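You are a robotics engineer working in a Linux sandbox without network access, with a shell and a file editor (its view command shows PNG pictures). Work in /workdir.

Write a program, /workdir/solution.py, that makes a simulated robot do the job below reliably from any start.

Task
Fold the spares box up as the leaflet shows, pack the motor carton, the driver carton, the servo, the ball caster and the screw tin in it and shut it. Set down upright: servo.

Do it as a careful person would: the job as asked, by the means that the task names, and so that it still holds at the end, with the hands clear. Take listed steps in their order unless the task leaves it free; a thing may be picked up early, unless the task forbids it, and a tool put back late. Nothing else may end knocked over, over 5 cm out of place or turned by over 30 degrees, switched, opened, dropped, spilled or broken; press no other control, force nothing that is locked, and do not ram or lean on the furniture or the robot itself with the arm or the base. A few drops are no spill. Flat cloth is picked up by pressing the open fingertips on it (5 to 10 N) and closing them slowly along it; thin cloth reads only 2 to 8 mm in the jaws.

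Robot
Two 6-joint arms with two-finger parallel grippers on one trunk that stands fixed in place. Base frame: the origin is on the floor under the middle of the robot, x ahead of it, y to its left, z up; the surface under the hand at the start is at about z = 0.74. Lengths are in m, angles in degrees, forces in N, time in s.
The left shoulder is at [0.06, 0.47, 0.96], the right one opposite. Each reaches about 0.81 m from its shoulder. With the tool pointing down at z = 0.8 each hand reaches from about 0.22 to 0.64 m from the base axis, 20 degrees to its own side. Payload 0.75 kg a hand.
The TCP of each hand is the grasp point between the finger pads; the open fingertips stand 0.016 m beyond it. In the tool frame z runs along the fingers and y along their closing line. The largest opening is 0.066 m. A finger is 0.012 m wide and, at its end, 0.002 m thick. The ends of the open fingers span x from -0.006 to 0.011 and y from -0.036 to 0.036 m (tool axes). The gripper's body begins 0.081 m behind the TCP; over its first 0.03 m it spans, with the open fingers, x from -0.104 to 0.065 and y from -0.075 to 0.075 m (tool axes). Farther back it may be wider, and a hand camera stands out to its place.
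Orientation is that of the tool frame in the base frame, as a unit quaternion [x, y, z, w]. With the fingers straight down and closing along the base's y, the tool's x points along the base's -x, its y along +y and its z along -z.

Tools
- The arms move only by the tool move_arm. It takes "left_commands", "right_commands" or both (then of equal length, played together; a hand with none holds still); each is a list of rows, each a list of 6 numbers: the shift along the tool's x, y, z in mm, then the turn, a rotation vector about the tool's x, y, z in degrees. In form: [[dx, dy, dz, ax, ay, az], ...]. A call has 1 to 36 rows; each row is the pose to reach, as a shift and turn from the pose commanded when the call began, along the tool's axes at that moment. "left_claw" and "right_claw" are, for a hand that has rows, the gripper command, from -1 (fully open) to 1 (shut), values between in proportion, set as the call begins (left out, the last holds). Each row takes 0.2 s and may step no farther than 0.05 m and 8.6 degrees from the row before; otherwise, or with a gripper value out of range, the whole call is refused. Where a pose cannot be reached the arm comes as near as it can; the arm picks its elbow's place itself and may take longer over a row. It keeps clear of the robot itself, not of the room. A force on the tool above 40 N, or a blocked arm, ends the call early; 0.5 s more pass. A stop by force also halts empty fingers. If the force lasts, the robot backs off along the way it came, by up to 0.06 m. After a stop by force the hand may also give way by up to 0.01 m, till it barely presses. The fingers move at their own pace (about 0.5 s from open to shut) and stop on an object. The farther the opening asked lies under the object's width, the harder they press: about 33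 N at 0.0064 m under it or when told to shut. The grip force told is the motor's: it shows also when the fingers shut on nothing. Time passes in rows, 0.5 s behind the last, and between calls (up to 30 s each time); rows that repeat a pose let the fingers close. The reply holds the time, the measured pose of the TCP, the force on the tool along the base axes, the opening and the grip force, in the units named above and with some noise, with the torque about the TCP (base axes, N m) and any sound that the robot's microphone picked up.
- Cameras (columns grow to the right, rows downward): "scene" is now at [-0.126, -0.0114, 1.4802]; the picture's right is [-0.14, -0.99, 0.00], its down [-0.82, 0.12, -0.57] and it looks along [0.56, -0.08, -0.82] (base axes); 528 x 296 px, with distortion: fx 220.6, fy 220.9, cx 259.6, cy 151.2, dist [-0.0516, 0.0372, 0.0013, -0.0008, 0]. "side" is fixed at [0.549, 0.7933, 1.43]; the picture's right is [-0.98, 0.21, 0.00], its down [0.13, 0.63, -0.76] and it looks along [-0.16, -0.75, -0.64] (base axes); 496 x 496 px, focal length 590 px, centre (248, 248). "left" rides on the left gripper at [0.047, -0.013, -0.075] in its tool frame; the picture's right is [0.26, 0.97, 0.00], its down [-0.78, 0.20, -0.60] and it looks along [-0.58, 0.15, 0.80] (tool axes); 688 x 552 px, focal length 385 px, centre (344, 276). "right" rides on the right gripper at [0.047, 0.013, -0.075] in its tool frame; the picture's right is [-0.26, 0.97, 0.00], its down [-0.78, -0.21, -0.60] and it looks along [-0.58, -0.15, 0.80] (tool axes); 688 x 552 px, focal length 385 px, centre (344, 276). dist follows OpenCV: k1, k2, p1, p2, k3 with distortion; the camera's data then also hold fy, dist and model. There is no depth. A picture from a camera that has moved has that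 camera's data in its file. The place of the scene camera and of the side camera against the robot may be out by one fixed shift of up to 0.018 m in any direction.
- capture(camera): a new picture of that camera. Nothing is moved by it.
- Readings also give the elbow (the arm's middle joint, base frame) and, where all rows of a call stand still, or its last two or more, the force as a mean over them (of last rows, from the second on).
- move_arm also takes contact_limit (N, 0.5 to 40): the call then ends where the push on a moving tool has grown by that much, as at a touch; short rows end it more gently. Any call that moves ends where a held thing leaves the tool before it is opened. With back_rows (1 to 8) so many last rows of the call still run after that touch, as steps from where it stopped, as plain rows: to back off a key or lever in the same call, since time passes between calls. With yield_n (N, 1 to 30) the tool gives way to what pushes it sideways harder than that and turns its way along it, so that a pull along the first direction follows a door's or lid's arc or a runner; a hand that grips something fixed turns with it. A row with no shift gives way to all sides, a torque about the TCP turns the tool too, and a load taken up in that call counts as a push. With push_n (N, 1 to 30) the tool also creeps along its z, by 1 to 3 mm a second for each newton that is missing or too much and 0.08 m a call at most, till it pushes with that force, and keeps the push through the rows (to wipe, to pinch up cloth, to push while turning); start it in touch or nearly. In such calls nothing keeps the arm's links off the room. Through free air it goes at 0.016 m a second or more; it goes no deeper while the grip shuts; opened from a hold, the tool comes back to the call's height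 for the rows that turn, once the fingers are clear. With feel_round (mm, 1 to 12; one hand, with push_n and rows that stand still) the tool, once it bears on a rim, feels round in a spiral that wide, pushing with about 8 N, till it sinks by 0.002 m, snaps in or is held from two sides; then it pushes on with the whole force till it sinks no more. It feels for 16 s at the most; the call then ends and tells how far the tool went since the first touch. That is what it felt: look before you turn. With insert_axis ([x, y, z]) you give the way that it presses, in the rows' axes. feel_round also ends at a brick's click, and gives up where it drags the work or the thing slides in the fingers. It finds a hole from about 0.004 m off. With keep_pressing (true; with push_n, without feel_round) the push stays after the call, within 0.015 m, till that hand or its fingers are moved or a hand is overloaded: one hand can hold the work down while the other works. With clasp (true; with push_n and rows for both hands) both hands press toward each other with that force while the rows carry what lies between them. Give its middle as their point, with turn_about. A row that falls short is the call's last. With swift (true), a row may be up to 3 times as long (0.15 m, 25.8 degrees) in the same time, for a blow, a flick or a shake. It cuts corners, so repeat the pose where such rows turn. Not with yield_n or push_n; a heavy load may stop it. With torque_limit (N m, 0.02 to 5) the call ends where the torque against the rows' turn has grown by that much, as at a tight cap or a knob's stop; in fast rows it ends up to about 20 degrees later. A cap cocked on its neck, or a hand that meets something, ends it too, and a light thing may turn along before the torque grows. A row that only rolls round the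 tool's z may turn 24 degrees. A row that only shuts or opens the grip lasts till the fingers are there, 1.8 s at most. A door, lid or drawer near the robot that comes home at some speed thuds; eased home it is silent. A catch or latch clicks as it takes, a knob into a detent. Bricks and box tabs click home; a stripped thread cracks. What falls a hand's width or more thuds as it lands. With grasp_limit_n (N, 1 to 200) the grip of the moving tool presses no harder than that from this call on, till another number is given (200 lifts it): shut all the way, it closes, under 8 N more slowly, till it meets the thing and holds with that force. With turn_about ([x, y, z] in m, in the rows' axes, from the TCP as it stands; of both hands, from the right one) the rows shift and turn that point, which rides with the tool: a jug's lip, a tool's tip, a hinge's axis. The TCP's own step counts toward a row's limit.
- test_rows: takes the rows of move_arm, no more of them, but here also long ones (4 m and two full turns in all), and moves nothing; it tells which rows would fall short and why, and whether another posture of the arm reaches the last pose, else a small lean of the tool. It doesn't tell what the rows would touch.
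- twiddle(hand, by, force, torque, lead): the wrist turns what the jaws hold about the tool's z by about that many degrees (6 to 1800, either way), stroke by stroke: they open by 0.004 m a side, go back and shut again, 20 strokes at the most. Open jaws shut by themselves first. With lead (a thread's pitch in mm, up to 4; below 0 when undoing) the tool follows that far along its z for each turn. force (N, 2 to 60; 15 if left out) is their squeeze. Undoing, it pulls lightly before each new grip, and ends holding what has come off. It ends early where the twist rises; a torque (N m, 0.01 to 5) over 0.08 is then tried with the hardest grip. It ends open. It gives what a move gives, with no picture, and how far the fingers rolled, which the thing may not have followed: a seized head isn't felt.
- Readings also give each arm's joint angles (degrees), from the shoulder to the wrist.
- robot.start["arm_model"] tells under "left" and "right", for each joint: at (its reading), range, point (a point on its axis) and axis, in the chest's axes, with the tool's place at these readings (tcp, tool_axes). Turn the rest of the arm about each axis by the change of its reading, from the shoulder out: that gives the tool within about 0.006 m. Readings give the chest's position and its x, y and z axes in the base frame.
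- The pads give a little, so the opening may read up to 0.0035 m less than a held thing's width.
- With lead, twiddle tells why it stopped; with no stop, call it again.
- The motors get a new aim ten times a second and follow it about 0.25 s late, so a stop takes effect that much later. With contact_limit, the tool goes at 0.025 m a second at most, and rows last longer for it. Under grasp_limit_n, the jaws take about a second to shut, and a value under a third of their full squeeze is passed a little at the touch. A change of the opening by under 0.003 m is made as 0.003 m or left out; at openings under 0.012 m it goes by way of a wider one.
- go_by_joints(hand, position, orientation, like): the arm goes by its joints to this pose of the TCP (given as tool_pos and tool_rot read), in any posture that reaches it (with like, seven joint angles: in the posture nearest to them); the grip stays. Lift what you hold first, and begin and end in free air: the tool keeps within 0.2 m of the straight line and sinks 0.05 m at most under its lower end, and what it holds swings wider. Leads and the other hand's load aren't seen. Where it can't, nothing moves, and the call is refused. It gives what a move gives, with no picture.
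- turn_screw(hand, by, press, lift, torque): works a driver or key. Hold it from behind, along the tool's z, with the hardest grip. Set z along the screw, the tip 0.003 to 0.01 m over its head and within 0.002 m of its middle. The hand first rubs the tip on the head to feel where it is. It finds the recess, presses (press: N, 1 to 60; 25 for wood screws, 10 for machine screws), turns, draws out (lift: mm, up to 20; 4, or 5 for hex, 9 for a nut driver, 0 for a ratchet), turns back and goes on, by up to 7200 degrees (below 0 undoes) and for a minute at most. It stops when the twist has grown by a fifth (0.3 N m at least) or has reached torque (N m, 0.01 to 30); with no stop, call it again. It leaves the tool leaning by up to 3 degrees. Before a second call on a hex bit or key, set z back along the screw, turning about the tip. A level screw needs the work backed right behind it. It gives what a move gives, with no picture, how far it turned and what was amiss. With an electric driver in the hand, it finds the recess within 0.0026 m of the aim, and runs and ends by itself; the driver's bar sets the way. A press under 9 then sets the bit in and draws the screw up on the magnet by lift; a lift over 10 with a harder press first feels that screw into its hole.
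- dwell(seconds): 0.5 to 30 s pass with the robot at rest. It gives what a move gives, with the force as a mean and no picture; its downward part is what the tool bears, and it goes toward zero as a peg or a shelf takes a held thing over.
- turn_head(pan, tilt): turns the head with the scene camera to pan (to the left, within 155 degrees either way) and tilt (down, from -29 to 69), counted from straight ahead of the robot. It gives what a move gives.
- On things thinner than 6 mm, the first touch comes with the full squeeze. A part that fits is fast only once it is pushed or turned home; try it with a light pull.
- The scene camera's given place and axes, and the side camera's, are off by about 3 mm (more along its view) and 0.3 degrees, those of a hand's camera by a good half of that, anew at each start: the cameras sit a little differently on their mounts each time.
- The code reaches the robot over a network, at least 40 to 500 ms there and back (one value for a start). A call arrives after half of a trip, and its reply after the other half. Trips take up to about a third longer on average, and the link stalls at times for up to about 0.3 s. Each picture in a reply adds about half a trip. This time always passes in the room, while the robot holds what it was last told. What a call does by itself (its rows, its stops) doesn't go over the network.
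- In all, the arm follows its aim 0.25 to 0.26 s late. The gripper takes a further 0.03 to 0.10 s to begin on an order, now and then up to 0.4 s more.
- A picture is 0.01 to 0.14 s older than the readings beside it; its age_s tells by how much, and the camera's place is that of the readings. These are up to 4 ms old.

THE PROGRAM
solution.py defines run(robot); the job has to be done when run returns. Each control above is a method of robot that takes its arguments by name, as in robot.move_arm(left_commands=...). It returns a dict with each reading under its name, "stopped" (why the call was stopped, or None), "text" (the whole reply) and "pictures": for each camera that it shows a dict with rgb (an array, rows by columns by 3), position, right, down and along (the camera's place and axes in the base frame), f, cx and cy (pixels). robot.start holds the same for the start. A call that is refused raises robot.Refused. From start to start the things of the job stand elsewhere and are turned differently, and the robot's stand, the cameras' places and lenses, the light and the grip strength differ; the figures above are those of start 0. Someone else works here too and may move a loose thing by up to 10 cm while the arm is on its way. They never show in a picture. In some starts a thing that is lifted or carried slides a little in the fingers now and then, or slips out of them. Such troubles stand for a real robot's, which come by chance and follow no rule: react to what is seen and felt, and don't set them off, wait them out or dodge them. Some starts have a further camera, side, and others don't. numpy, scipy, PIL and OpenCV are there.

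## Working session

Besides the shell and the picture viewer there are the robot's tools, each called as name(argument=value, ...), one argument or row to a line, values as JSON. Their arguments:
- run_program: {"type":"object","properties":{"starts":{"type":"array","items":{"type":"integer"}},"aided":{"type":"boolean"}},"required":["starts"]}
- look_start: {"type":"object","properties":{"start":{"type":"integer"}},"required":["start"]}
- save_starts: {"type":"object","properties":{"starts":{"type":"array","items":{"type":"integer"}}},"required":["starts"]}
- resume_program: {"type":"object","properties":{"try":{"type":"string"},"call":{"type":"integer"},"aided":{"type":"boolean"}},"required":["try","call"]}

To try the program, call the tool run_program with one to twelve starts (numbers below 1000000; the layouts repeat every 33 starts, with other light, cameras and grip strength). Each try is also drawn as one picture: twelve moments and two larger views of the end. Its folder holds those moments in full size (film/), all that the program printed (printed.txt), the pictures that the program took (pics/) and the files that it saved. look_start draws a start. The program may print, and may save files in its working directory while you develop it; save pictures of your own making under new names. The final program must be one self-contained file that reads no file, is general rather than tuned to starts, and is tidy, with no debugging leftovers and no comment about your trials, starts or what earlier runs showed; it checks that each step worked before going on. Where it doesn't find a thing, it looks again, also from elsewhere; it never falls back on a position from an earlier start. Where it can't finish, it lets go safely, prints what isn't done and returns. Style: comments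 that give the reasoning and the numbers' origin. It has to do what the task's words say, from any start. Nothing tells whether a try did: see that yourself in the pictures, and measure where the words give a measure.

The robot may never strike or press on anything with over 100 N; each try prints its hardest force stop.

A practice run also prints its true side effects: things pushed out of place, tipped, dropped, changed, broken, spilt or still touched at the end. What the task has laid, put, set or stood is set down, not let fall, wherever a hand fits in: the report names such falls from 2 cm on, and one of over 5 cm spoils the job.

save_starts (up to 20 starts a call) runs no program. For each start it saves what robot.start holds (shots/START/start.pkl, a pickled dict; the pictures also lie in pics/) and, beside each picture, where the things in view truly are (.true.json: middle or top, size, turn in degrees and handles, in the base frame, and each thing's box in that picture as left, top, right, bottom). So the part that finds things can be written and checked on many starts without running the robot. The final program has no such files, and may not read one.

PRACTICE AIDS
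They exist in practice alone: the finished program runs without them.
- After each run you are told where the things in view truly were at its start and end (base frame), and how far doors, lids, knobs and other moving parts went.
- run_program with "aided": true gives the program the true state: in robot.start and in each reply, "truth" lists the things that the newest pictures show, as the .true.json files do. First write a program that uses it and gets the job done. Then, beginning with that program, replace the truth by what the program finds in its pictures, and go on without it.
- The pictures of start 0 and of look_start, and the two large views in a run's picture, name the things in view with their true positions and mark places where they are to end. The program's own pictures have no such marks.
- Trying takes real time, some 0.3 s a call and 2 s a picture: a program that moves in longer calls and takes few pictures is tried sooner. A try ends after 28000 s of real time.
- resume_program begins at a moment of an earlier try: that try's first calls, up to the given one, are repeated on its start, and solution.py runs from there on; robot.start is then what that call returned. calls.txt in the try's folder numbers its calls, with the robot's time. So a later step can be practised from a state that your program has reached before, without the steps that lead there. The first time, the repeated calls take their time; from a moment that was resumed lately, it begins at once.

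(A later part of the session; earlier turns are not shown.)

```bash
cd /workdir; cat src/d_see.py
```

```text
# ---------------------------------------------------------------- seeing the card

class View:
    """One picture and the true pose of its camera. Colours are in units of the table's."""

    def __init__(self, picture, camera, spread=(0.001, 0.15 * DEG)):
        self.camera = camera
        self.spread = np.repeat(spread, 3)      # how far that pose may be out
        self.focal = np.array([picture["f"], picture.get("fy", picture["f"])])
        self.centre = np.array([picture["cx"], picture["cy"]]) - 0.5
        self.dist = picture.get("dist", [0] * 5)
        rgb = cv2.GaussianBlur(picture["rgb"].astype(np.float32), (0, 0), 0.7) + 5
        # Whatever the light, log(red / blue) is 0.45 to 0.75 on the table and 0.45 less on card.
        tint = np.log(rgb[..., 0] / rgb[..., 2])
        wood = (abs(tint - 0.6) < 0.25) & (rgb[..., 1] > 55)
        self.rgb = rgb / (np.median(rgb[wood], 0) if wood.any() else np.float32([125, 95, 70]))
        self.shape = tint.shape

    def project(self, P, camera=None):
        Q = apply(inv(self.camera if camera is None else camera), P)
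        x, y = np.moveaxis(np.clip(Q[..., :2] / np.maximum(Q[..., 2:], 0.01), -8, 8), -1, 0)
        k1, k2, p1, p2, k3 = self.dist
        r = np.minimum(x * x + y * y, 2.5)      # the polynomial only holds inside the picture
        g = 1 + r * (k1 + r * (k2 + r * k3))
        return np.stack([x * g + 2 * p1 * x * y + p2 * (r + 2 * x * x),
                         y * g + 2 * p2 * x * y + p1 * (r + 2 * y * y)], -1) * self.focal + self.centre

    def colours(self, pixels):
        """Colours at these pixels; black outside the picture."""
        return cv2.remap(self.rgb, pixels.astype(np.float32), None, cv2.INTER_LINEAR,
                         borderValue=(0.01,) * 3)

    def cover(self, polygons, camera=None):
        mask = np.zeros(self.shape, np.uint8)
        for P in polygons:
            cv2.fillPoly(mask, [np.round(self.project(P, camera) * 8).astype(np.int32)], 1, shift=3)
        return mask


def is_wood(c):
    return (abs(np.log(c[..., 2] / c[..., 0])) < 0.17) & (c[..., 1] > 0.4)


def is_card(c):
    return (abs(np.log(c[..., 2] / c[..., 0]) - 0.47) < 0.22) & (c[..., 1] > 0.85)


def faces(box, angles):
    """Both faces of every panel as polygons in the base frame."""
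    frames = fold(angles)
    return [apply(box, apply(frames[name], [(u, v, z) for u, v in PANELS[name][3]]) / 1000)
            for name in PANELS for z in (0, CARD)]


def edge_points(step=4):
    """Points along every panel's outline: its panel, place, way along and way out."""
    rows = []
    for k, (_, _, _, outline) in enumerate(PANELS.values()):
        A = np.array(outline, float)
        B = np.roll(A, -1, 0)
        sense = np.sign(np.sum(A[:, 0] * B[:, 1] - A[:, 1] * B[:, 0]))
        for a, b in zip(A, B):
            length = np.linalg.norm(b - a)
            if length > 6:
                t = (b - a) / length
                rows += [[k, *(a + t * s), 0, *t, 0, sense * t[1], -sense * t[0], 0]
                         for s in np.linspace(2.5, length - 2.5, max(2, int(length / step)))]
    rows = np.array(rows)
    return rows[:, 0].astype(int), rows[:, 1:4], rows[:, 4:7], rows[:, 7:]


EDGES = edge_points()


def placed(box, angles, panel, P):
    """Points of the flat blank (mm), each on the panel of that number, in the base frame."""
    F = np.array(list(fold(angles).values()))[panel]
    return apply(box, (np.einsum("nij,nj->ni", F[:, :3, :3], P) + F[:, :3, 3]) / 1000)


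def skyline(view, box, angles):
    """The edge points that stand against the background: panel, point, pixel and normal."""
    panel, P, along, out = EDGES
    low, high, ahead, beyond = (view.project(placed(box, angles, panel, P + d))
                                for d in (0, CARD * Z, along, out))
    t = ahead - low
    normal = t[:, ::-1] * (1, -1) / (np.linalg.norm(t, axis=1, keepdims=True) + 1e-9)
    normal *= np.sign(np.sum(normal * (beyond - low), 1, keepdims=True))
    # Where the cut edge faces the camera it is half in shade, so its middle is what shows.
    upper = np.sum(normal * (high - low), 1, keepdims=True) > 0
    height = np.where(upper, 0.87, 0.3)
    pixel = low + height * (high - low)
    mask = view.cover(faces(box, angles))
    keep = np.all((pixel > 6) & (pixel < np.array(view.shape[::-1]) - 7), 1)
    for d in (2.5, 5):
        col, row = np.round(np.where(keep[:, None], pixel + d * normal, 0)).astype(int).T
        keep &= mask[row, col] == 0
    return panel[keep], (P + height * CARD * Z)[keep], pixel[keep], normal[keep]


def find_edges(view, pixel, normal, reach):
    """How far along each normal (pixels) card gives way to table; NaN where it does not."""
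    s = np.arange(-np.ceil(reach.max()) - 3, np.ceil(reach.max()) + 3.1, 0.5)
    c = view.colours(pixel[:, None] + normal[:, None] * s[:, None])
    # Blue less red is zero on the table, in shadow too, and mixes linearly across an edge.
    pale = c[..., 2] - c[..., 0]
    drop = (pale[:, 4:-8] - pale[:, 8:-4]) * (is_card(c[:, :-12]) & is_wood(c[:, 12:]))
    s = s[6:-6]
    best = np.argmax(drop * (abs(s) <= reach[:, None]) / (1 + (s / reach[:, None]) ** 2), 1)
    near = np.clip(best[:, None] + np.arange(-3, 4), 0, len(s) - 1)
    rows = np.arange(len(best))[:, None]
    slope = np.maximum(pale[:, 4:-8] - pale[:, 8:-4], 0)[rows, near] ** 2
    offset = np.sum(slope * s[near], 1) / (slope.sum(1) + 1e-9)
    return np.where((drop[rows[:, 0], best] > 0.08) & (abs(s[best]) <= reach), offset, np.nan)


def fit(views, box, angles, spread, loose):
    """Move the box, its `loose` creases and the cameras till the outline lies on the card's edges.

    `spread` (m, radians) and `loose` (degrees for each crease) say how far these may be out.
    Returns the box, the angles, the share of the seen edges that fit, and the covariance.
    """
    names, cameras = list(loose), [v.camera for v in views]
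    scale = np.concatenate([[spread[0], spread[0], spread[1]], list(loose.values()),
                            *(v.spread for v in views)])

    def unpack(x):
        y = x * scale
        bent = {**angles, **{n: angles[n] + d for n, d in zip(names, y[3:])}}
        return (box @ twist([y[0], y[1], 0, 0, 0, y[2]]), bent,
                [c @ twist(t) for c, t in zip(cameras, y[3 + len(names):].reshape(-1, 6))])

    x, n = np.zeros(len(scale)), len(scale)
    for doubt in (2.5, 1.5, 0.9, 0.5, 0.25, 0.12, 0.06, 0.03, 0):
        B, A, C = unpack(x)
        nudged = [unpack(x + 0.01 * e) for e in np.eye(n)]
        rows, misses, widths = [np.zeros((0, n))], [[]], [[]]
        for k, view in enumerate(views):
            view.camera = C[k]
            panel, P, pixel, normal = skyline(view, B, A)
            if len(P):
                J = np.stack([np.sum((view.project(placed(b, a, panel, P), c[k]) - pixel) * normal, 1)
                              for b, a, c in nudged], 1) / 0.01
                reach = np.clip(doubt * np.linalg.norm(J, axis=1), 3, 50)
                miss = find_edges(view, pixel, normal, reach)
                seen = np.isfinite(miss)
                rows.append(J[seen]), misses.append(miss[seen]), widths.append(reach[seen] / 4)
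        J, miss, width = np.vstack(rows), np.concatenate(misses), np.concatenate(widths)
        step = np.zeros(n)
        for _ in range(4):
            # Cauchy weights; neighbouring points err alike, so each counts as if 2 pixels sure.
            w = 1 / (1 + ((miss - J @ step) / width) ** 2) / np.maximum(2, width) ** 2
            H = J.T @ (J * w[:, None]) + np.eye(n)
            step = np.linalg.solve(H, J.T @ (w * miss) - x)
        x += step
    B, A, C = unpack(x)
    for view, camera in zip(views, C):
        view.camera = camera
    return B, A, int(np.sum(abs(miss - J @ step) < 1.2)), np.linalg.inv(H) * np.outer(scale, scale)


CELL = 0.004            # the table as a grid: rows run along x, columns along y
GRID = np.stack(np.meshgrid(np.arange(0.05, 0.85, CELL), np.arange(-0.55, 0.75, CELL), [TABLE],
                            indexing="ij"), -1)[:, :, 0]


def cells(P):
    return (np.asarray(P)[..., 1::-1] - GRID[0, 0, 1::-1]) / CELL


def cast(P, eye):
    """Where the rays from the eye through these points meet the table."""
    return eye + (P - eye) * (eye[2] - TABLE) / np.maximum(eye[2] - P[..., 2:], 0.02)


def grid_cover(polygons):
    mask = np.zeros(GRID.shape[:2], np.uint8)
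    for P in polygons:
        cv2.fillPoly(mask, [np.round(cells(P) * 8).astype(np.int32)], 1, shift=3)
    return mask


def search(view, box, angles, reach, turns, brown=1):
    """Slide the box's shape over the table to where it is card within and table round about."""
    c = view.colours(view.project(GRID))
    wood, card = np.float32(is_wood(c)), np.float32(is_card(c) * brown)
    n, found = int(reach / CELL), []
    wood, card = (np.pad(a, n) for a in (wood, card))
    for a in turns:
        B = box @ pose(turn(UP, a * DEG))
        shape = grid_cover([cast(P, view.camera[:3, 3]) for P in faces(B, angles)])
        ring = cv2.dilate(shape, np.ones((7, 7))) - shape
        band = shape - cv2.erode(shape, np.ones((7, 7)))
        score = (cv2.matchTemplate(wood, np.float32(ring) - shape, cv2.TM_CCORR)
                 + cv2.matchTemplate(card, np.float32(band) - 0.7 * np.float32(ring), cv2.TM_CCORR))
        i, j = np.unravel_index(score.argmax(), score.shape)
        found.append((score.max() / (ring.sum() + band.sum()), shifted(B, np.r_[i - n, j - n, 0] * CELL)))
    return max(found, key=lambda f: f[0])
```

```bash
cd /workdir; cat src/e_watch.py
```

```text
# ---------------------------------------------------------------- knowing where things are

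# Views for the calibration: place on the blank, distance, lean back and aside, roll. They
# were picked by covariance analysis to leave about 0.6 mm at the fingertips during the work.
POSTURES = ((0, 0.3, 10, 0, 50), (0.04, 0.35, 10, -25, 100), (0.08, 0.3, 60, -25, 100),
            (0, 0.35, 45, -45, -50), (0.08, 0.35, 10, -45, 0), (0, 0.25, 60, 0, -150),
            (0.08, 0.3, 10, 25, -100), (0, 0.3, -10, 25, -50), (0.08, 0.3, -10, 45, 50),
            (0.08, 0.25, 10, 45, 150), (0.08, 0.35, 30, 25, 50))
ITEM_HEIGHT = 0.032      # of the tallest loose thing, which may stand anywhere
FLAT = dict.fromkeys(CREASES, 0.0)
# Corners of the gripper's slide and of its two cameras (tool frame), from the hand's pictures.
HULL = np.array([(x, y, z) for xs, ys, zs in (((-35, 35), (-78, -39, 0, 39, 78), (-112, -75)),
                                              ((-120, -55), (-22, 22), (-150, -95)),
                                              ((65,), (-28, 28), (-100, -78)))
                 for x in xs for y in ys for z in zs]) / 1000


PLATFORM = np.where(GRID[..., 0] < 0.19, 0.1, 0)      # the robot's own, beside the table


def hand_points(T, width=OPEN):
    """Points on the hand's outside. The fingers widen by 0.026 m over their 0.076 m."""
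    fingers = [(0.002 + k * 0.02 * x, side * (width / 2 + 0.002 + k * 0.026), 0.016 - k * 0.076)
               for k in (0, 0.33, 0.67, 1) for side in (-1, 1) for x in (-1.6, 1.2)]
    return apply(T, np.vstack([fingers, HULL]))


def lookup(grid, P):
    col, row = np.round(cells(P)).astype(int).T
    return grid[np.clip(row, 0, grid.shape[0] - 1), np.clip(col, 0, grid.shape[1] - 1)]


def stated(picture):
    axes = np.stack([picture[k] for k in ("right", "down", "along")], 1)
    return pose(Rot.from_matrix(axes).as_matrix(), picture["position"])


def on_table(x, y, degrees):
    return pose(turn(UP, degrees * DEG), (x, y, TABLE))


class Watcher(Body):
    """Calibrates the arms on the flat blank, then keeps track of the box and its creases."""

    def __init__(self, robot):
        super().__init__(robot)
        self.head_error = np.zeros(6)
        self.box, self.angles = on_table(0.42, 0.12, 0), dict(FLAT)
        # Heights over the table. Till it is seen, the leaflet is taken to be as near as can be.
        self.ground = np.maximum(np.clip(2 * (GRID[..., 0] - 0.53), 0, 0.3), PLATFORM)

    def picture(self, name):
        return self.robot.capture(camera=name)["pictures"][name]

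    def view(self, name):
        if name != "scene":
            self.take(self.robot.dwell(seconds=0.5))      # the wrist is still settling after a move
        picture = self.picture(name)
        if name == "scene":
            self.head = stated(picture)
            return View(picture, self.head @ twist(self.head_error), (0.0005, 0.02 * DEG))
        return View(picture, self.arms[name].camera(self.arms[name].q))

    def reaches(self, hand, T):
        arm = self.arms[hand]
        q, miss = arm.solve(T, arm.posture(T))
        return miss < 0.001 and q[2] > 12 * DEG and np.all(abs(q - arm.limits.mean(1))
                                                           < np.ptp(arm.limits, axis=1) / 2 - 4 * DEG)

    def heights(self):
        """How high things stand over each cell, with 0.016 m to spare round the box."""
        card = np.zeros(self.ground.shape, np.float32)
        for P in faces(self.box, self.angles):
            card = np.maximum(card, grid_cover([P]) * np.float32(P[:, 2].max() - TABLE))
        return np.maximum(np.maximum(self.ground, ITEM_HEIGHT), cv2.dilate(card, np.ones((9, 9))))

    def room(self, T, heights, width=OPEN):
        P = hand_points(T, width)
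        return np.min(P[:, 2] - TABLE - lookup(heights, P))

    def travel(self, hand, T, depth=2):
        """Go by the joints; where that would swing the hand into something, by a point above."""
        arm, heights = self.arms[hand], self.heights()
        way = [arm.actual(q) for q in np.linspace(arm.q, arm.solve(T, arm.posture(T))[0], 13)]
        room = [self.room(W, heights) for W in way]
        worst = int(np.argmin(room))
        if depth and room[worst] < min(0.03, room[0] - 0.004, room[-1] - 0.004):
            inward = unit((arm.shoulder - way[worst][:3, 3]) * (1, 1, 0))
            for k in np.arange(0.04, 0.2, 0.02):
                via = shifted(way[worst], k * (UP + 0.5 * inward))
                if self.room(via, heights) > 0.05 and self.reaches(hand, via):
                    self.travel(hand, via, depth - 1)
                    return self.travel(hand, T, depth - 1)
        self.jump(hand, T)

    def viewpoint(self, hand, target, distance, back=0, aside=0, roll=0):
        """Tool pose from which the hand's camera sees the target, clear of the fingers.

        The hand leans `back` towards its shoulder and `aside`, and further back if it must.
        """
        arm = self.arms[hand]
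        out, heights = unit((target - arm.shoulder) * (1, 1, 0)), self.heights()
        across = np.cross(UP, out)
        for more, farther in sorted(product(range(0, 48, 8), (0, 0.04, 0.08)), key=lambda c: c[0] + 200 * c[1]):
            along = np.tan(min(back + more, 65) * DEG) * out + np.tan(aside * DEG) * across - UP
            R = tool_axes(along, across) @ turn(Z, roll * DEG)
            sight = (distance + farther) * unit([-0.42, 0.11 * arm.side, 0.9])
            T = pose(R, target - R @ (arm.mount[:3, 3] + sight))
            if self.room(T, heights) > 0.035 and self.reaches(hand, T):
                return T

    def above(self, T, way=UP, least=0.0):
        """The pose moved that way till the hand is clear of everything."""
        heights = self.heights()
        for k in np.arange(least, 0.2, 0.01):
            if self.room(shifted(T, k * way), heights) > 0.02:
                break
        return shifted(T, k * way)

    def rise(self, hand):
        T = self.above(self.arms[hand].now)
        if apart(T, self.arms[hand].now)[0] > 0.005:
            self.follow({hand: [T]}, hold=0, relax=False)

    def away(self, hand):
        """Take the arm out of the other's way and out of the head camera's view of the work."""
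        side = self.arms[hand].side
        self.rise(hand)
        self.travel(hand, pose(tool_axes([0.1, 0, -1], V), [0.33, 0.5 * side, 1.02]))

    def find_blank(self):
        for pan, tilt in ((5, 55), (20, 50), (-10, 60)):
            self.take(self.robot.turn_head(pan=pan, tilt=tilt))
            view = self.view("scene")
            score, box = search(view, on_table(0.42, 0.12, 0), FLAT, 0.3, range(-60, 61, 3))
            if score > 0.55:
                self.box = fit([view], box, FLAT, (0.006, 2 * DEG), {})[0]
                return view
        raise GiveUp("the flat blank is not to be seen")

    def sighting(self, name, view):
        """The camera's pose against the flat blank, and the matrix that weighs its error."""
        view.spread = np.repeat([0.012, 2.5 * DEG], 3)
        _, _, count, cov = fit([view], self.box, FLAT, (1e-6, 1e-6), {})
        if count < 70:
            return []
        weight = np.linalg.inv(np.linalg.cholesky(cov[3:, 3:] / 4 + np.diag(np.repeat([2e-4, 4e-4], 3) ** 2)))
        return [(name, self.head if name == "scene" else self.arms[name].q, inv(self.box) @ view.camera, weight)]

    def adjust(self, sightings, box):
        """The errors of arms and head, and the blank's place, that explain all sightings."""
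        spread = np.r_[Arm.SPREAD, Arm.SPREAD, [0.009] * 3, [0.3 * DEG] * 3, 0.03, 0.03, 0.1]

        def unpack(x):
            e = x * spread
            return {"left": e[:20], "right": e[20:40], "scene": e[40:46]}, box @ twist([*e[46:48], 0, 0, 0, e[48]])

        def misses(x):
            errors, B = unpack(x)
            out = [x]
            for name, reading, seen, weight in sightings:
                e = errors[name]
                E = inv(B @ seen) @ (reading @ twist(e) if name == "scene" else self.arms[name].camera(reading, e))
                out.append(weight @ np.r_[E[:3, 3], rotvec(E)])
            return np.concatenate(out)

        result = least_squares(misses, np.zeros(len(spread)), loss="soft_l1", f_scale=3, max_nfev=12, ftol=1e-3)
        errors, self.box = unpack(result.x)
        self.head_error = errors["scene"]
        for hand in HANDS:
            self.arms[hand].errors = errors[hand]
        return result.fun[len(spread):].reshape(-1, 6)

    def calibrate(self):
        """Show the flat blank to each hand's camera in postures as varied as the work's."""
        for hand in HANDS:
            self.grip(hand, OPEN)
            self.away(hand)
        for _ in range(3):
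            first = self.find_blank()
            box, sightings = self.box, self.sighting("scene", first)
            for hand in HANDS:
                arm = self.arms[hand]
                for k, (v, distance, back, aside, roll) in enumerate(POSTURES):
                    target = apply(self.box, [0, 0.02 + v * arm.side, 0])
                    T = self.viewpoint(hand, target, distance, back, aside * arm.side, roll * arm.side)
                    if T is None:
                        continue
                    self.travel(hand, T)
                    view = self.view(hand)
                    reach = 0.08 if k == 0 else 0.024
                    found = search(view, self.box, FLAT, reach, np.linspace(-125, 125, 11) * reach)[1]
                    view.camera = self.box @ inv(found) @ view.camera
                    sightings += self.sighting(hand, view)
                    if k % 3 == 0:
                        misses = self.adjust(sightings, box)
                self.away(hand)
            misses = self.adjust(sightings, box)
            self.report(sightings, misses)
            before = self.box
            view = self.find_blank()
            names = [s[0] for s, m in zip(sightings, misses) if np.linalg.norm(m) < 8]
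            # If someone has shifted the blank meanwhile, the sightings do not belong together.
            if apart(before, self.box)[0] < 0.003 and min(map(names.count, HANDS)) >= 5:
                return self.survey(view)
        raise GiveUp("the hands' cameras do not agree about the blank")

    def survey(self, view):
        """Map the brown table, the grey bench to its right, and what stands tall on them."""
        c, x = view.colours(view.project(GRID)), GRID[..., 0]
        blank = cv2.dilate(grid_cover(faces(self.box, self.angles)), np.ones((5, 5))) > 0
        wood = (is_wood(c) & (c[..., 1] > 0.7) | blank) & (x > 0.24)
        rows = (x[:, 0] > 0.27) & (x[:, 0] < 0.78)
        seam = int(np.argmax(wood[rows].mean(0) > 0.4))
        grey = np.median(c[rows, max(seam - 10, 0):max(seam - 2, 1)], (0, 1))
        bench = np.all(abs(np.log(c / grey)) < 0.14, -1)
        bench[:, seam:] = False
        self.seam, self.plain = GRID[0, seam, 1], wood | bench
        self.plain[:, seam - 2:seam + 2] = self.plain[:, seam - 3, None] & self.plain[:, seam + 2, None]
        # The leaflets face the robot and lean back by 29 degrees, so they rise with the distance.
        tall = cv2.morphologyEx(np.uint8(~self.plain & (x > 0.5)), cv2.MORPH_OPEN, np.ones((31, 5)))
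        rise = np.minimum(np.cumsum(cv2.dilate(tall, np.ones((3, 5))), 0) * CELL * 1.9, 0.3)
        self.ground = np.maximum(rise, PLATFORM)
        # Only where the table is known to be brown does white mean card.
        self.brown = cv2.erode(cv2.morphologyEx(np.uint8(wood), cv2.MORPH_CLOSE, np.ones((21, 21))),
                               np.ones((3, 3))) * (rise == 0)
        self.last_seen = c

    def evidence(self, view):
        """For each cell, +1 if the view has card before it and -1 if it has bare table."""
        c = view.colours(view.project(GRID))
        return is_card(c) * self.brown - is_wood(c).astype(int)

    def look(self, hand=None, ranges={}):
        """Measure the box, and the creases that may lie anywhere in their `ranges`.

        The head's camera looks across the box, and that hand's camera along it.
        """
        views = []
        if hand:
            side = self.arms[hand].side
            target = apply(self.box, [0, 0.03, 0.02])
            self.rise(hand)
            self.travel(hand, self.viewpoint(hand, target, 0.42, 12, -10 * side, 40 * side))
            views.append(self.view(hand))
        views.append(self.view("scene"))
        self.last_seen = views[-1].colours(views[-1].project(GRID))
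        self.box, self.angles = self.track(views, ranges)

    def track(self, views, ranges):
        signs, cameras = [self.evidence(v) for v in views], [v.camera for v in views]

        def agreement(box, angles):
            shape = faces(box, angles)
            covered = sum(np.sum(e * grid_cover([cast(P, c[:3, 3]) for P in shape])) for e, c in zip(signs, cameras))
            # Where the pictures cannot tell, the expected angle wins.
            return covered - 0.3 * sum(abs(angles[n] - self.angles[n]) for n in ranges)

        def refine(box):
            angles = dict(self.angles)
            for name in list(ranges) * 2:
                angles = max([angles] + [{**angles, name: a} for a in np.arange(*ranges[name], 4.0)],
                             key=lambda a: agreement(box, a))
            loose = {n: 4 if n in ranges else 1.5 for n in CREASES if n in ranges or abs(angles[n]) > 3}
            for view, camera in zip(views, cameras):
                view.camera = camera
            return fit(views, box, angles, (0.005, 1.5 * DEG), loose)[:2]

        best = refine(self.box)
        slid = search(views[-1], self.box, best[1], 0.14, range(-36, 37, 3), self.brown)[1]
        gap, turned = apart(slid, best[0])
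        if gap > 0.008 or turned > 3 * DEG:
            best = max(best, refine(slid), key=lambda found: agreement(*found))
        return best

    def has_moved(self):
        """Whether table shows where the last look had card: someone has shifted the box."""
        view = self.view("scene")
        shape = grid_cover([cast(P, view.camera[:3, 3]) for P in faces(self.box, self.angles)])
        bare = is_card(self.last_seen) & is_wood(view.colours(view.project(GRID))) & (shape > 0)
        return bare.sum() > 40
```

```bash
cd /workdir; cat src/f_fold.py
```

```text
# ---------------------------------------------------------------- folding

def lean(du=0.0, dv=0.0):
    """Direction of the fingers when the hand leans over towards +u and +v (degrees)."""
    return -unit([np.tan(du * DEG), np.tan(dv * DEG), 1])


def about(T, point, axis, angle):
    R = turn(unit(axis), angle * DEG)
    return pose(R, point - R @ point) @ T


def fingertip(side, width):
    """End of one finger's pad in the tool frame."""
    return TIP + (0, side * width / 2, 0)


class Folder(Watcher):
    """The steps that turn the blank into a box. self.box is its pose, self.angles its creases."""

    def at(self, p, along, closing, tip=TIP):
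        """Tool pose that puts `tip` on the point p (mm); all directions in the box frame."""
        R = self.box[:3, :3] @ tool_axes(along, closing)
        return pose(R, apply(self.box, np.divide(p, 1000)) - R @ tip)

    def where(self, hand, tip=TIP):
        return apply(inv(self.box) @ self.arms[hand].now, tip) * 1000

    def spot(self, panel, point, angle=None):
        """A point of the flat blank where it is now, or with that panel folded to `angle`."""
        angles = self.angles if angle is None else {**self.angles, panel: angle}
        return apply(fold(angles)[panel], point)

    def come(self, hand, T, width, way=UP, check=True):
        """Cross over above everything, see that the box is still there, and come straight to T."""
        self.rise(hand)
        self.travel(hand, self.above(T, way, 0.04))
        if check and self.has_moved():
            raise Upset("the box has been moved")
        self.follow({hand: [T]}, claws={hand: width}, free=True, grasp_limit_n=200)

    def pin(self, hand, point, along, closing, force=10, width=0):
        """Hold the card down on the table with the shut fingers."""
        self.come(hand, self.at([*point, 14], along, closing), width)
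        self.follow({hand: [self.at([*point, 6], along, closing)]}, push={hand: -UP * force})

    def drag(self, places):
        """Press the open fingertips on the flat blank and lead that spot through these places."""
        hand = "left"
        out = unit((places[0] - self.arms[hand].shoulder) * (1, 1, 0))
        for back in (0, 15, 30, 45):
            R = tool_axes(np.tan(back * DEG) * out - UP, np.cross(UP, out))
            poses = [pose(R, p - R @ TIP) for p in places]
            if all(self.reaches(hand, shifted(T, UP * 0.04)) for T in poses):
                break
        self.come(hand, shifted(poses[0], UP * 0.01), OPEN)
        self.follow({hand: poses[:1]}, step=0.004, push={hand: -UP * 5})
        self.follow({hand: poses[1:]}, step=0.015, push={hand: -UP * 4}, hold=2)

    def pinch(self, crease, out, length, closing, roll=44):
        """Bend a short panel up from flat: one finger holds its parent down, the other
        presses on its edge, and the hand rolls about the first."""
        hand = "left"
        arm, side = self.arms[hand], np.sign(closing @ out)
        width = min(OPEN, (length + 13) / 1000)
        slant = 2.8 / (length + 10)     # the outer finger reaches down beside the card
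        inside = np.r_[crease, CARD] - 8 * out
        T = self.at(inside, -Z - slant * out, closing, fingertip(-side, width))
        self.come(hand, shifted(T, UP * 0.011), width)
        self.settle(hand, shifted(T, UP * 0.007))
        self.follow({hand: [T]}, step=0.004, push={hand: -UP * 4})
        self.note("down %s %s" % (self.where(hand, fingertip(-side, width)).round(1), self.where(hand, fingertip(side, width)).round(1)))
        self.grip(hand, 0, rows=6, grasp_limit_n=5)
        self.note("shut %s %s" % (self.where(hand, fingertip(-side, arm.width)).round(1), self.where(hand, fingertip(side, arm.width)).round(1)))
        self.follow({hand: [T]}, step=0.004, push={hand: -UP * 14})
        self.grip(hand, 0, grasp_limit_n=8)
        pivot, axis = apply(arm.now, fingertip(-side, arm.width)), self.box[:3, :3] @ np.cross(out, Z)
        turns = [about(arm.now, pivot, axis, a) for a in np.r_[np.arange(1, 8), np.linspace(8, roll, 8)]]
        self.follow({hand: turns}, step=0.004, push={hand: -UP * 14})
        self.note("pinched", hand)
        self.follow({hand: [shifted(arm.now, UP * 0.004)]}, hold=0)
        self.follow({hand: [shifted(arm.now, UP * 0.008)]}, claws={hand: OPEN}, grasp_limit_n=200)
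        self.rise(hand)

    def roll(self, hand, crease, axis, angles, step=0.004, **extra):
        """Turn the hand, from its last aim, about a crease that lies on the table."""
        T, point = self.arms[hand].goal, apply(self.box, np.r_[crease, CARD / 2] / 1000)
        return self.follow({hand: [about(T, point, self.box[:3, :3] @ axis, a) for a in angles]},
                           step=step, onward=True, **extra)

    def tip_side(self, s, roll=54):
        """Take the raised rear ear by its edges and tip the side wall up with it."""
        hand = "left"
        arm, start = self.arms[hand], self.angles["side", s]
        middle = self.spot(("ear", s, REAR), [115.5 * s, 98.5, CARD / 2])
        T = self.at([*middle[:2], 4.5], -Z, U)
        self.come(hand, shifted(T, UP * 0.011), 0.058)
        self.settle(hand, T)
        self.grip(hand, 0, rows=4)
        self.note("ear grip", hand)
        self.roll(hand, (91.5 * s, 0), -s * V, np.linspace(0, roll, 10)[1:], push={hand: -UP * 3})
        self.take(self.robot.dwell(seconds=20 if start > 10 else 1))
        self.note("tipped", hand)
        back = 0.45 * (start + roll) + 3
        self.roll(hand, (91.5 * s, 0), s * V, np.linspace(0, back, 5)[1:], step=0.008)
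        self.grip(hand, 0.056)
        self.follow({hand: [shifted(arm.now, -arm.now[:3, 2] * 0.06)]})
        self.rise(hand)

    def crease_side(self, s, roll=47):
        """Close the jaws on the side wall, which stands it up, and lay it over far beyond that."""
        hand = "left"
        edge = self.spot(("side", s), [137.5 * s, 0, 0])[0]
        middle = s * max(91.5, abs(edge) + 7 - 33)
        T = self.at([middle, 0, CARD], -Z, U)
        self.come(hand, shifted(T, UP * 0.011), OPEN)
        self.follow({hand: [T]}, step=0.004, push={hand: -UP * 3})
        self.grip(hand, 0, rows=5)
        self.note("clamped", hand)
        self.roll(hand, (middle, 0), -s * V, np.linspace(0, roll, 10)[1:], push={hand: -UP * 5})
        self.note("over", hand)
        self.take(self.robot.dwell(seconds=30))
        self.note("held", hand)
        self.roll(hand, (middle, 0), s * V, np.linspace(0, roll + 3, 8)[1:], step=0.008)
        self.grip(hand, 0.04)
        self.rise(hand)

    def crease_ear(self, s, e, to=142):
        """Clamp the ear of a standing side wall and turn it in with the wrist, well past its place."""
        hand, ear = "left", ("ear", s, e)
        held = [116.5 * s, 111.5 * e, CARD / 2]

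        def hold(side, angle):
            frame = fold({("side", s): side, ear: angle})[ear]
            # The closing line points so that the wrist has the whole turn before it.
            return self.at(apply(frame, held), -s * frame[:3, 0], -e * frame[:3, 2])

        side, start = self.angles["side", s], self.angles[ear]
        self.come(hand, hold(side, start), 0.03, check=False)
        self.grip(hand, 0)
        self.note("ear clamp", hand)
        self.follow({hand: [hold(np.interp(a, [start, start + 40], [side, 87]), a)
                            for a in np.linspace(start, to, 22)]}, step=0.008)
        self.take(self.robot.dwell(seconds=20))
        self.note("ear over", hand)
        self.follow({hand: [hold(np.interp(a, [80, to], [side, 87]), a) for a in np.linspace(to, 80, 9)]}, step=0.01)
        self.grip(hand, 0.024)
        self.rise(hand)

    def haul(self, hand, s, place, v=0):
        """Take a standing side wall between the pads, which squares the box to them, and slide it."""
        wall = fold(self.angles)["side", s]
        T = self.at(apply(wall, [112 * s, v, CARD / 2]), -s * wall[:3, 0], self.arms[hand].side * -s * wall[:3, 2])
        self.come(hand, T, 0.03)
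        self.grip(hand, 0)
        goal = pose(turn(UP, place[2] * DEG), (*place[:2], TABLE))
        self.follow({hand: [goal @ inv(self.box) @ T]}, step=0.02)
        self.box = goal
        self.grip(hand, 0.024)
        self.rise(hand)

    def hold_ear(self, s, e, side, angle):
        """Tool pose with that ear between the pads; the wrist has the ear's whole turn before it."""
        frame = fold({("side", s): side, ("ear", s, e): angle})["ear", s, e]
        return self.at(apply(frame, [117.5 * s, 111.5 * e, CARD / 2]), -s * frame[:3, 0], -e * frame[:3, 2])

    def set_crease(self, e, ear, roll):
        """Hold the box by an ear and tip it over its front or rear edge: the table bends that crease."""
        hand, side = "left", ("side", ear[1])
        self.come(hand, self.hold_ear(*ear[1:], self.angles[side], self.angles[ear]), 0.03)
        self.grip(hand, 0)
        self.follow({hand: [self.hold_ear(*ear[1:], 88, 90)]}, step=0.005)
        self.roll(hand, (0, 76.5 * e), -e * U, np.linspace(0, roll, 12)[1:], step=0.015)
        self.take(self.robot.dwell(seconds=20))
        self.note("tipped", hand)
        self.roll(hand, (0, 76.5 * e), e * U, np.linspace(0, roll, 12)[1:], step=0.02)
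        self.grip(hand, 0.024)
        self.rise(hand)

    def hold_side(self, place):
        """Take the near side wall, slide the box to its place and keep it there with that wall upright."""
        def hold(angle):
            wall = fold({("side", NEAR): angle})["side", NEAR]
            return self.at(apply(wall, [-106, 24, CARD / 2]), wall[:3, 0] - 0.55 * V, wall[:3, 2])

        self.come("left", hold(self.angles["side", NEAR]), 0.03)
        self.grip("left", 0)
        self.box = pose(turn(UP, place[2] * DEG), (*place[:2], TABLE))
        self.follow({"left": [hold(88.5)]}, step=0.02)
        self.settle("left", hold(88.5))
        self.follow({"left": [hold(88.5)]}, push={"left": -UP * 7})

    def roll_front(self):
        """The upper finger turns the inner wall over while the lower one backs the front wall."""
        hand = "right"
        start = [self.angles[n] for n in ("front", "rim", "inner")]

        def upper(angles, tilt, width, reach=35, back=0):
            edge = apply(fold(dict(zip(("front", "rim", "inner"), angles)))["inner"], [-20, -171.7, 0])
            slope = max(110 - tilt, sum(angles))
            reach = np.interp(sum(angles), [50, 90], [28, reach])
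            tip = edge + (43.2 - reach) * np.array([0, np.cos(slope * DEG), -np.sin(slope * DEG)]) - back * V
            return self.at(tip, lean(0, -tilt), V, fingertip(1, width))

        self.come(hand, upper(start, 38, 0, back=14), 0, check=False)
        self.follow({hand: [upper(a, 38, 0) for a in (start, (35, 7, 6), (50, 11, 9))]}, step=0.008)
        self.note("third", hand)
        self.follow({hand: [upper((50, 11, 9), 38, 0.044)]}, onward=True, hold=2, relax=False)
        self.follow({hand: [upper(a, 38, 0.044) for a in ((58, 15, 12), (65, 20, 15))]}, step=0.008, onward=True, claws={hand: 0.044})
        self.note("half", hand)
        push = self.press(hand, [upper(a, t, 0.044) for a, t in (
            ((71, 24, 19), 40), ((77, 28, 23), 42), ((81, 33, 27), 44), ((84, 37, 30), 44), ((86, 42, 36), 34),
            ((87, 48, 42), 25), ((88, 52, 46), 21), ((88, 56, 50), 19))], self.box[:3, :3] @ (0, 2, -1))
        push = self.press(hand, [upper(a, t, 0.034, r) for a, t, r in (
            ((88, 60, 54), 16, 28), ((88, 66, 60), 16, 30), ((88, 72, 66), 16, 32))], push, claws={hand: 0.034})
        push = self.press(hand, [upper((88, 72, 66), t, 0.034, 32) for t in (8, 0)], push)
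        self.follow({hand: [self.at([-20, -66, 20], -Z, V)]}, claws={hand: 0.026}, onward=True, hold=2)
        self.note("narrow", hand)
        self.press(hand, [self.at([-20, -66, z], -Z, V) for z in (14, 9, 7)], (0, 0, -2))
        self.follow({hand: [self.at([-20, -73, 7], -Z, V)] * 3}, claws={hand: 0}, onward=True, hold=3)
        self.note("squeezed", hand)
        self.grip(hand, 0, rows=8)
        self.note("squeezed", hand)
        self.grip(hand, 0.026)
        self.rise(hand)

    def take_front(self, hand, u=0, width=0.03):
        """Clamp the finished front wall from above."""
        T = self.at([u, -73, 22], -Z, V)
        self.come(hand, T, width)
        self.grip(hand, 0)
        return T

    def carry(self, hand, place):
        """Slide the box, which that hand holds, to a place (x, y, turn) and keep it down there."""
        goal = pose(turn(UP, place[2] * DEG), (*place[:2], TABLE))
        T = goal @ inv(self.box) @ self.arms[hand].goal
        self.follow({hand: [T]}, step=0.02)
        self.settle(hand, T)
        self.box = goal

    def set_back(self, place, roll=88):
        """Tip the tray over its rear edge, so that the table bends the back wall up."""
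        hand = "left"
        self.take_front(hand)
        self.carry(hand, place)
        self.roll(hand, (0, 76.5), -U, np.linspace(0, roll, 16)[1:], step=0.02)
        self.take(self.robot.dwell(seconds=20))
        self.note("tipped", hand)
        self.roll(hand, (0, 76.5), U, np.linspace(0, roll, 16)[1:], step=0.025)
        self.grip(hand, 0.04)
        self.rise(hand)

    def hold_wing(self, s, angle, skew=25, back=0.0):
        frame = fold({**self.angles, ("wing", s): angle})["wing", s]
        along = -frame[:3, :3] @ (np.cos(skew * DEG) * V + np.sin(skew * DEG) * s * U)
        return self.at(apply(frame, [114 * s, 230, CARD / 2]) - back * along, along, s * frame[:3, 2])

    def crease_wing(self, s, to=150, wait=20):
        """Clamp the wing from the lid's free end and turn it in with the wrist."""
        hand, start = "left", max(self.angles["wing", s], 15 * s)
        T = self.hold_wing(s, start)
        self.come(hand, T, 0.04, way=-T[:3, 2], check=False)
        self.grip(hand, 0)
        self.note("wing clamp", hand)
        self.follow({hand: [self.hold_wing(s, a) for a in np.linspace(start, to, 24)]}, step=0.008)
        self.note("wing over", hand)
        self.take(self.robot.dwell(seconds=wait))
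        self.follow({hand: [self.hold_wing(s, a) for a in np.linspace(to, 88, 10)]}, step=0.01)
        self.grip(hand, 0.024)
        self.follow({hand: [self.hold_wing(s, 88, back=70)]})

    def hold_flap(self, back, angle, off=0.0):
        frame = fold({"back": back, "flap": angle})["flap"]
        return self.at(apply(frame, [0, 285 + off, CARD / 2]), -frame[:3, 1], -frame[:3, 2])

    def crease_flap(self, to=106):
        """Clamp the flap from its free edge and turn it over the lid."""
        hand, back = "left", self.angles["back"] + 0.75 * self.angles["lid"]
        T = self.hold_flap(back, 10)
        self.come(hand, T, 0.04, way=-T[:3, 2])
        self.grip(hand, 0)
        self.note("flap clamp", hand)
        self.follow({hand: [self.hold_flap(back, a) for a in np.linspace(10, to, 24)]}, step=0.02)
        self.note("flap over", hand)
        self.take(self.robot.dwell(seconds=20))
        self.follow({hand: [self.hold_flap(back, a) for a in np.linspace(to, 62, 8)]}, step=0.02)
        self.grip(hand, 0.024)
        self.follow({hand: [self.hold_flap(back, 62, 60)]})

    def behind_lid(self, back, lid, off=0.0):
        frame = fold({"back": back, "lid": lid})["lid"]
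        pitch = np.interp(back + lid, [35, 100], [2, 35]) * DEG
        reach = np.interp(back + lid, [50, 100], [232, 205])
        return self.at(apply(frame, [0, reach, -off]), [0, -np.cos(pitch), -np.sin(pitch)], -Z)

    def over_hinge(self, lid, off=0.0, width=0.06):
        """One fingertip on the lid and the other behind the back wall."""
        frame = fold({"back": 90, "lid": lid})["lid"]
        lower = np.array([0, 78.5 + off, 36])
        _, v, z = apply(inv(frame), lower)
        upper = apply(frame, [0, v + np.sqrt((1000 * width) ** 2 - z ** 2), 0])
        closing = unit(upper - lower)
        return self.at(upper, np.cross(U, closing), -closing, fingertip(-1, width))

    def before_front(self, off=0.0, height=24):
        return self.at([0, -78.5 - off, height], lean(0, -45), -U)

    def shoehorn(self, v, tilt, height=50):
        return self.at([0, v - 2, height], lean(0, -tilt), V)

    def shut(self):
        start = self.angles["back"] + 0.75 * self.angles["lid"]
        self.rise("left", 0.2)
        T = self.behind_lid(start, 0, 12)
        self.jump("left", shifted(T, -T[:3, 2] * 0.06 + UP * 0.02))
        self.follow({"left": [T]}, claws={"left": 0})
        self.follow({"left": [self.behind_lid(b, np.interp(b, [start, start + 25], [0, 12])) for b in np.linspace(start, 90, 10)]}, step=0.015)
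        self.note("up", "left")
        self.grip("right", 0.024)
        self.rise("right", 0.07)
        self.follow({"right": [self.before_front(45, 75), self.before_front(25)]}, claws={"right": 0.06})
        self.follow({"right": [self.before_front(4)]}, step=0.006)
        self.settle("right", self.before_front(3))
        self.note("stop", "right")
        T = self.arms["left"].goal
        self.follow({"left": [shifted(T, T[:3, 1] * 0.03)]}, claws={"left": 0.06}, step=0.01)
        self.note("open", "left")
        self.follow({"left": [self.over_hinge(a, np.interp(a, [15, 50], [12, 0])) for a in np.linspace(20, 56, 8)]}, step=0.006, onward=True)
        self.note("lid 56", "left")
        push = self.press("left", [self.over_hinge(a) for a in (62, 67, 70, 70)], self.box[:3, :3] @ (0, -1, -3), most=10)
        self.follow({"right": [self.before_front(40), self.shoehorn(-115, 10)]}, claws={"right": 0})
        self.follow({"right": [self.shoehorn(-97, 8)]}, step=0.01)
        self.note("ready", "right")
        self.cap("side")
        self.press("right", [self.shoehorn(v, t) for v, t in ((-90, 8), (-84, 10), (-78, 13), (-72, 16), (-66, 20), (-64, 20), (-64, 20))], self.box[:3, :3] @ (0, 2, 0))
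        self.note("pushed", "left")
        self.cap("side")
        push = self.press("left", [self.over_hinge(a) for a in (74, 78, 81, 83, 83)], push, most=18)
        self.follow({"right": [self.shoehorn(-72, 28, 75), self.shoehorn(-45, 28, 75)]}, step=0.015)
        self.note("out", "right")
        self.press("right", [self.shoehorn(-45, 28, z) for z in (62, 54, 48, 46, 46)], (0, 0, -4), most=14)
        self.follow({"left": [shifted(self.arms["left"].now, self.box[:3, :3] @ (0, 0.02, 0.05))]})
        self.note("left off", "right")
        self.cap("side")
        self.rise("right")
```

```bash
cd /workdir; cat src/h_job.py; cat v/x3.py; cat solution.py; cat v/last.sh
```

```text
# ---------------------------------------------------------------- the job

class Job(Folder):
    """The steps in the leaflet's order, each looked at and repeated till it has worked."""

    def expect(self, hand, **changes):
        pass

    def saw(self, hand, *creases):
        """Look at creases that were worked on, each given as (name, expected, lowest, highest)."""
        self.angles.update({c[0]: c[1] for c in creases})
        self.look(hand, {c[0]: c[2:] for c in creases})

    def slide_blank(self):
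        """Two spots that lie 0.136 m either side of its middle move without moving each other."""
        spots = np.array([(0, -79, CARD), (0, 193, CARD)]) / 1000
        goal = apply(on_table(*SIDES_PLACE), spots)
        for _ in range(8):
            now = apply(self.box, spots)
            miss = goal - now
            if abs(miss[:, 0]).max() < 0.008 and abs(miss[:, 1]).max() < 0.015:
                return
            k = int(miss[:, 1].sum() > 0)       # pulled by its leading end, it keeps straight
            if miss[1 - k, 0] < -0.015:         # first away from the leaflet
                k, places = 1 - k, [now[1 - k] + miss[1 - k] * U]
            elif abs(miss[k, 1]) > 0.015:
                places = [now[k] + min(miss[k, 0], 0) * U, goal[k]]
            else:
                k = int(np.argmax(abs(miss[:, 0])))
                places = [goal[k]]
            self.drag([now[k], *places])
            # The other spot stays where it was, but for the pull along the blank.
            along = unit(places[-1] - now[1 - k]) * (2 * k - 1)
            R = turn(UP, np.arctan2(-along[0], along[1]))
            self.box = pose(R, places[-1] - R @ spots[k])
            self.saw("left")
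        raise GiveUp("the blank does not slide to the place of work")

    def raise_side(self, s):
        side, ear = ("side", s), ("ear", s, REAR)
        for _ in range(7):
            angle = self.angles[side]
            if angle > 72:
                return
            if angle > 36:
                self.crease_side(s)
                self.saw("left", (side, 80, 20, 96), (ear, self.angles[ear], 0, 60))
            elif self.angles[ear] < 12:
                self.pinch((115.5 * s, 73.5), V, 52.7, V)
                self.saw("left", (ear, 18, 0, 44), (side, angle, 0, 40))
            else:
                self.tip_side(s)
                self.saw("left", (side, 0.55 * angle + 24, 0, 96), (ear, self.angles[ear], 0, 60))
        raise GiveUp("a side wall does not stay up")

    def tuck_ears(self, s):
        along = lean(20, -42) if s == NEAR else lean(0, -40)
        closing = turn(along, 30 * DEG * (s == NEAR)) @ np.cross(Z, along)
        for _ in range(3):
            todo = [e for e in (REAR, FRONT) if self.angles["ear", s, e] < 65]
            if not todo:
                return
            self.pin("right", (72, -162) if s == NEAR else (-55, -158), along, closing, force=8)
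            for e in todo:
                self.crease_ear(s, e)
                self.angles["ear", s, e] = 80
            self.away("right")
            self.saw("left", *[(("ear", s, e), 80, 0, 96) for e in todo], (("side", s), 81, 60, 96))
        raise GiveUp("an ear does not stay in")

    def fold_front(self):
        self.set_crease(FRONT, ("ear", NEAR, REAR), 55)
        self.saw("left", ("front", 19, 0, 44), ("rim", 2, 0, 20))
        self.hold_side(FRONT_PLACE)
        self.roll_front()
        self.away("right")
        self.grip("left", 0.024)
        self.angles.update({("side", s): 88.5 for s in (NEAR, FAR)})
        self.saw("left", ("front", 90, 0, 94), ("rim", 79, 0, 94), ("inner", 100, 0, 104))

    def raise_back(self):
        self.set_back(LID_PLACE)
        self.saw("left", ("back", 37, 0, 64), ("lid", 0, -8, 24))

    def fold_wings(self):
        self.away("left")
        self.take_front("right")
        for s, yaw in ((NEAR, -20), (FAR, 6)):
            self.carry("right", (*LID_PLACE[:2], yaw))
            self.crease_wing(s)
            self.saw("left", (("wing", s), 87, 0, 112))
        self.carry("right", (*LID_PLACE[:2], -6))
        self.grip("right", 0.04)
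        self.away("right")
        self.saw(None)

    def fold_flap(self):
        self.crease_flap()
        self.saw("left", ("flap", 62, 0, 100), ("back", self.angles["back"], 10, 64))


SIDES_PLACE = (0.388, 0.17, 0)
EARS_PLACE = (0.36, 0.17, 0)
FRONT_PLACE = (0.39, 0.08, 0)
LID_PLACE = (0.38, 0.06, 0)
from chk import *
from x2 import NAMES,QUIET
import traceback,time
Top=Job if 'Job' in globals() else Folder
class X(Top):
    """logs against the truth when aided; keeps all pictures"""
    def __init__(s,robot):
        s.f=open('log.txt','w',buffering=1);s.n=-1;s.shots=[];s.tang={};s.tthings={};s.gauge=np.eye(4);s.last={};s.fresh=[];s.marks={}
        s.t0=time.time();Top.__init__(s,robot)
    def p(s,*a): print(s.n,*a,file=s.f)
    def truth(s,r):
        for t in r.get('truth',[]):
            s.tthings[t['name']]=t
            if 'now' in t and t['name'][11:] in NAMES: s.tang[NAMES[t['name'][11:]]]=t['now']
        s.fresh=r.get('truth',[])
    def take(s,r):
        s.n+=1;s.truth(r)
        for l in r['text'].split('\n'):
            if not l.startswith(QUIET+('taken',)): s.p('#',l[:200])
        return Top.take(s,r)
    def tbox(s):
        if 'spares box' not in s.tthings: return None
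        b=s.tthings['spares box'];A=[(0,0)];B=[b['centre'][:2]];yaw=b['yaw']
        piv={'front wall':(0,-.0765),'back wall':(0,.0765),'left side':(-.0915,0),'right side':(.0915,0)}
        for t in s.fresh:
            if t['name'][11:] in piv and 'pivot' in t: A.append(piv[t['name'][11:]]);B.append(t['pivot'][:2])
        A=np.array(A,float);B=np.array(B);a=A-A.mean(0);b=B-B.mean(0)
        if np.ptp(A,axis=0).max()>0.1: yaw=(np.degrees(np.arctan2((a[:,0]*b[:,1]-a[:,1]*b[:,0]).sum(),(a*b).sum()))+yaw)/2
        R=turn(UP,yaw*DEG);return pose(R,[*(B.mean(0)-R[:2,:2]@A.mean(0)),TABLE])
    def shot(s,name):
        r=s.robot.capture(camera=name);s.n+=1;s.truth(r);pic=r['pictures'][name]
        s.shots.append(dict(n=s.n,cam=name,pic=pic,q={h:s.arms[h].q for h in HANDS},w={h:s.arms[h].width for h in HANDS},ang=dict(s.tang),things=dict(s.tthings),tbox=s.tbox(),gauge=s.gauge,box=s.box,angles=dict(s.angles)))
        return r
    def picture(s,name): return s.shot(name)['pictures'][name]
    def view(s,name):
        v=Top.view(s,name);s.shots[-1]['camera']=v.camera.copy();return v
    def cap(s,*cams):
        for c in cams:
            if c!='side' or s.has_side: s.shot(c)
    def boxerr(s):
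        T=s.tbox()
        if T is None: return ''
        d=inv(s.gauge@T)@s.box;return 'err(%.1f %.1f %.1f)'%(*d[:2,3]*1000,rotvec(d)[2]/DEG)
    def look(s,hand=None,ranges={}):
        t=time.time();Top.look(s,hand,ranges);s.shots[-1]['ranges']=ranges;s.shots[-1]['hand']=hand
        s.p('look',s.boxerr(),' '.join('%s=%.0f%s'%(nm(k),v,'/%.0f'%s.tang[k] if k in s.tang else '') for k,v in s.angles.items() if k in ranges or abs(v-s.tang.get(k,v))>2.5),'(%.3f %.3f %.0f)'%(*s.box[:2,3],rotvec(s.box)[2]/DEG))
        if getattr(s,'cheat',0):
            for k,v in s.tang.items():
                if abs(v-s.angles[k])>6 and any(NAMES.get(t['name'][11:])==k for t in s.fresh): s.angles[k]=v
    def report(s,sightings,misses):
        s.p('calib',' '.join('%s%.1f'%(g[0][0],np.linalg.norm(m)) for g,m in zip(sightings,misses)),s.boxerr(),'t%.0f'%(time.time()-s.t0))
        if s.tbox() is not None: s.gauge=s.box@inv(s.tbox())
        s.sightings=sightings
    def note(s,tag,h=None):
        o=''
        if 'spares box' in s.tthings: b=s.tthings['spares box'];o='(%.3f %.3f %.0f%s)'%(*b['centre'][:2],b['yaw'],' t%s'%b['tilt'] if b['tilt'] else '')
        if h: a=s.arms[h];o+=' tip%s F%s w%.1f'%(s.where(h).round().astype(int).tolist(),a.force.round().astype(int).tolist(),a.width*1000)
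        s.p(tag,o,' '.join('%s=%.0f'%(nm(k),v) for k,v in s.tang.items() if abs(v-s.last.get(k,0))>0.9))
        s.last={k:(v if abs(v-s.last.get(k,0))>0.9 else s.last.get(k,0)) for k,v in s.tang.items()}
    def state(s): return {k:v for k,v in s.__dict__.items() if k not in ('f','robot','shots','marks','reply')}
    def mark(s,tag):
        import copy
        s.marks[s.n]=copy.deepcopy(s.state());s.p('MARK',tag,'t%.0f'%(time.time()-s.t0))
    def save(s):
        pickle.dump(s.shots,open('shots.pkl','wb'));pickle.dump(s.marks,open('marks.pkl','wb'))
def runner(f,resume=None):
    def run(robot):
        if resume:
            e=X.__new__(X);e.__dict__.update(pickle.load(open('/workdir/runs/%s/marks.pkl'%resume[0],'rb'))[resume[1]])
            e.f=open('log.txt','w',buffering=1);e.robot=robot;e.shots=[];e.marks={};e.t0=time.time();e.reply=robot.start
        else: e=X(robot);e.has_side='side' in robot.start['pictures']
        try: f(e)
        except Exception: print(traceback.format_exc()[-700:],file=e.f)
        e.p('END t%.0f'%(time.time()-e.t0));e.save()
    return run
import sys; sys.path.insert(0,'/workdir/v')
from x3 import *
def job(e):
    e.cheat=1
    e.calibrate();e.mark('calibrated')
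    e.slide_blank();e.mark('slid')
    for s in (NEAR,FAR): e.raise_side(s)
    e.mark('sides')
run=runner(job)
for d in $(ls -d /workdir/runs/* | grep "/$(ls /workdir/runs | tail -1 | cut -c1-3)_"); do echo $d; cat $d/log.txt; done
```

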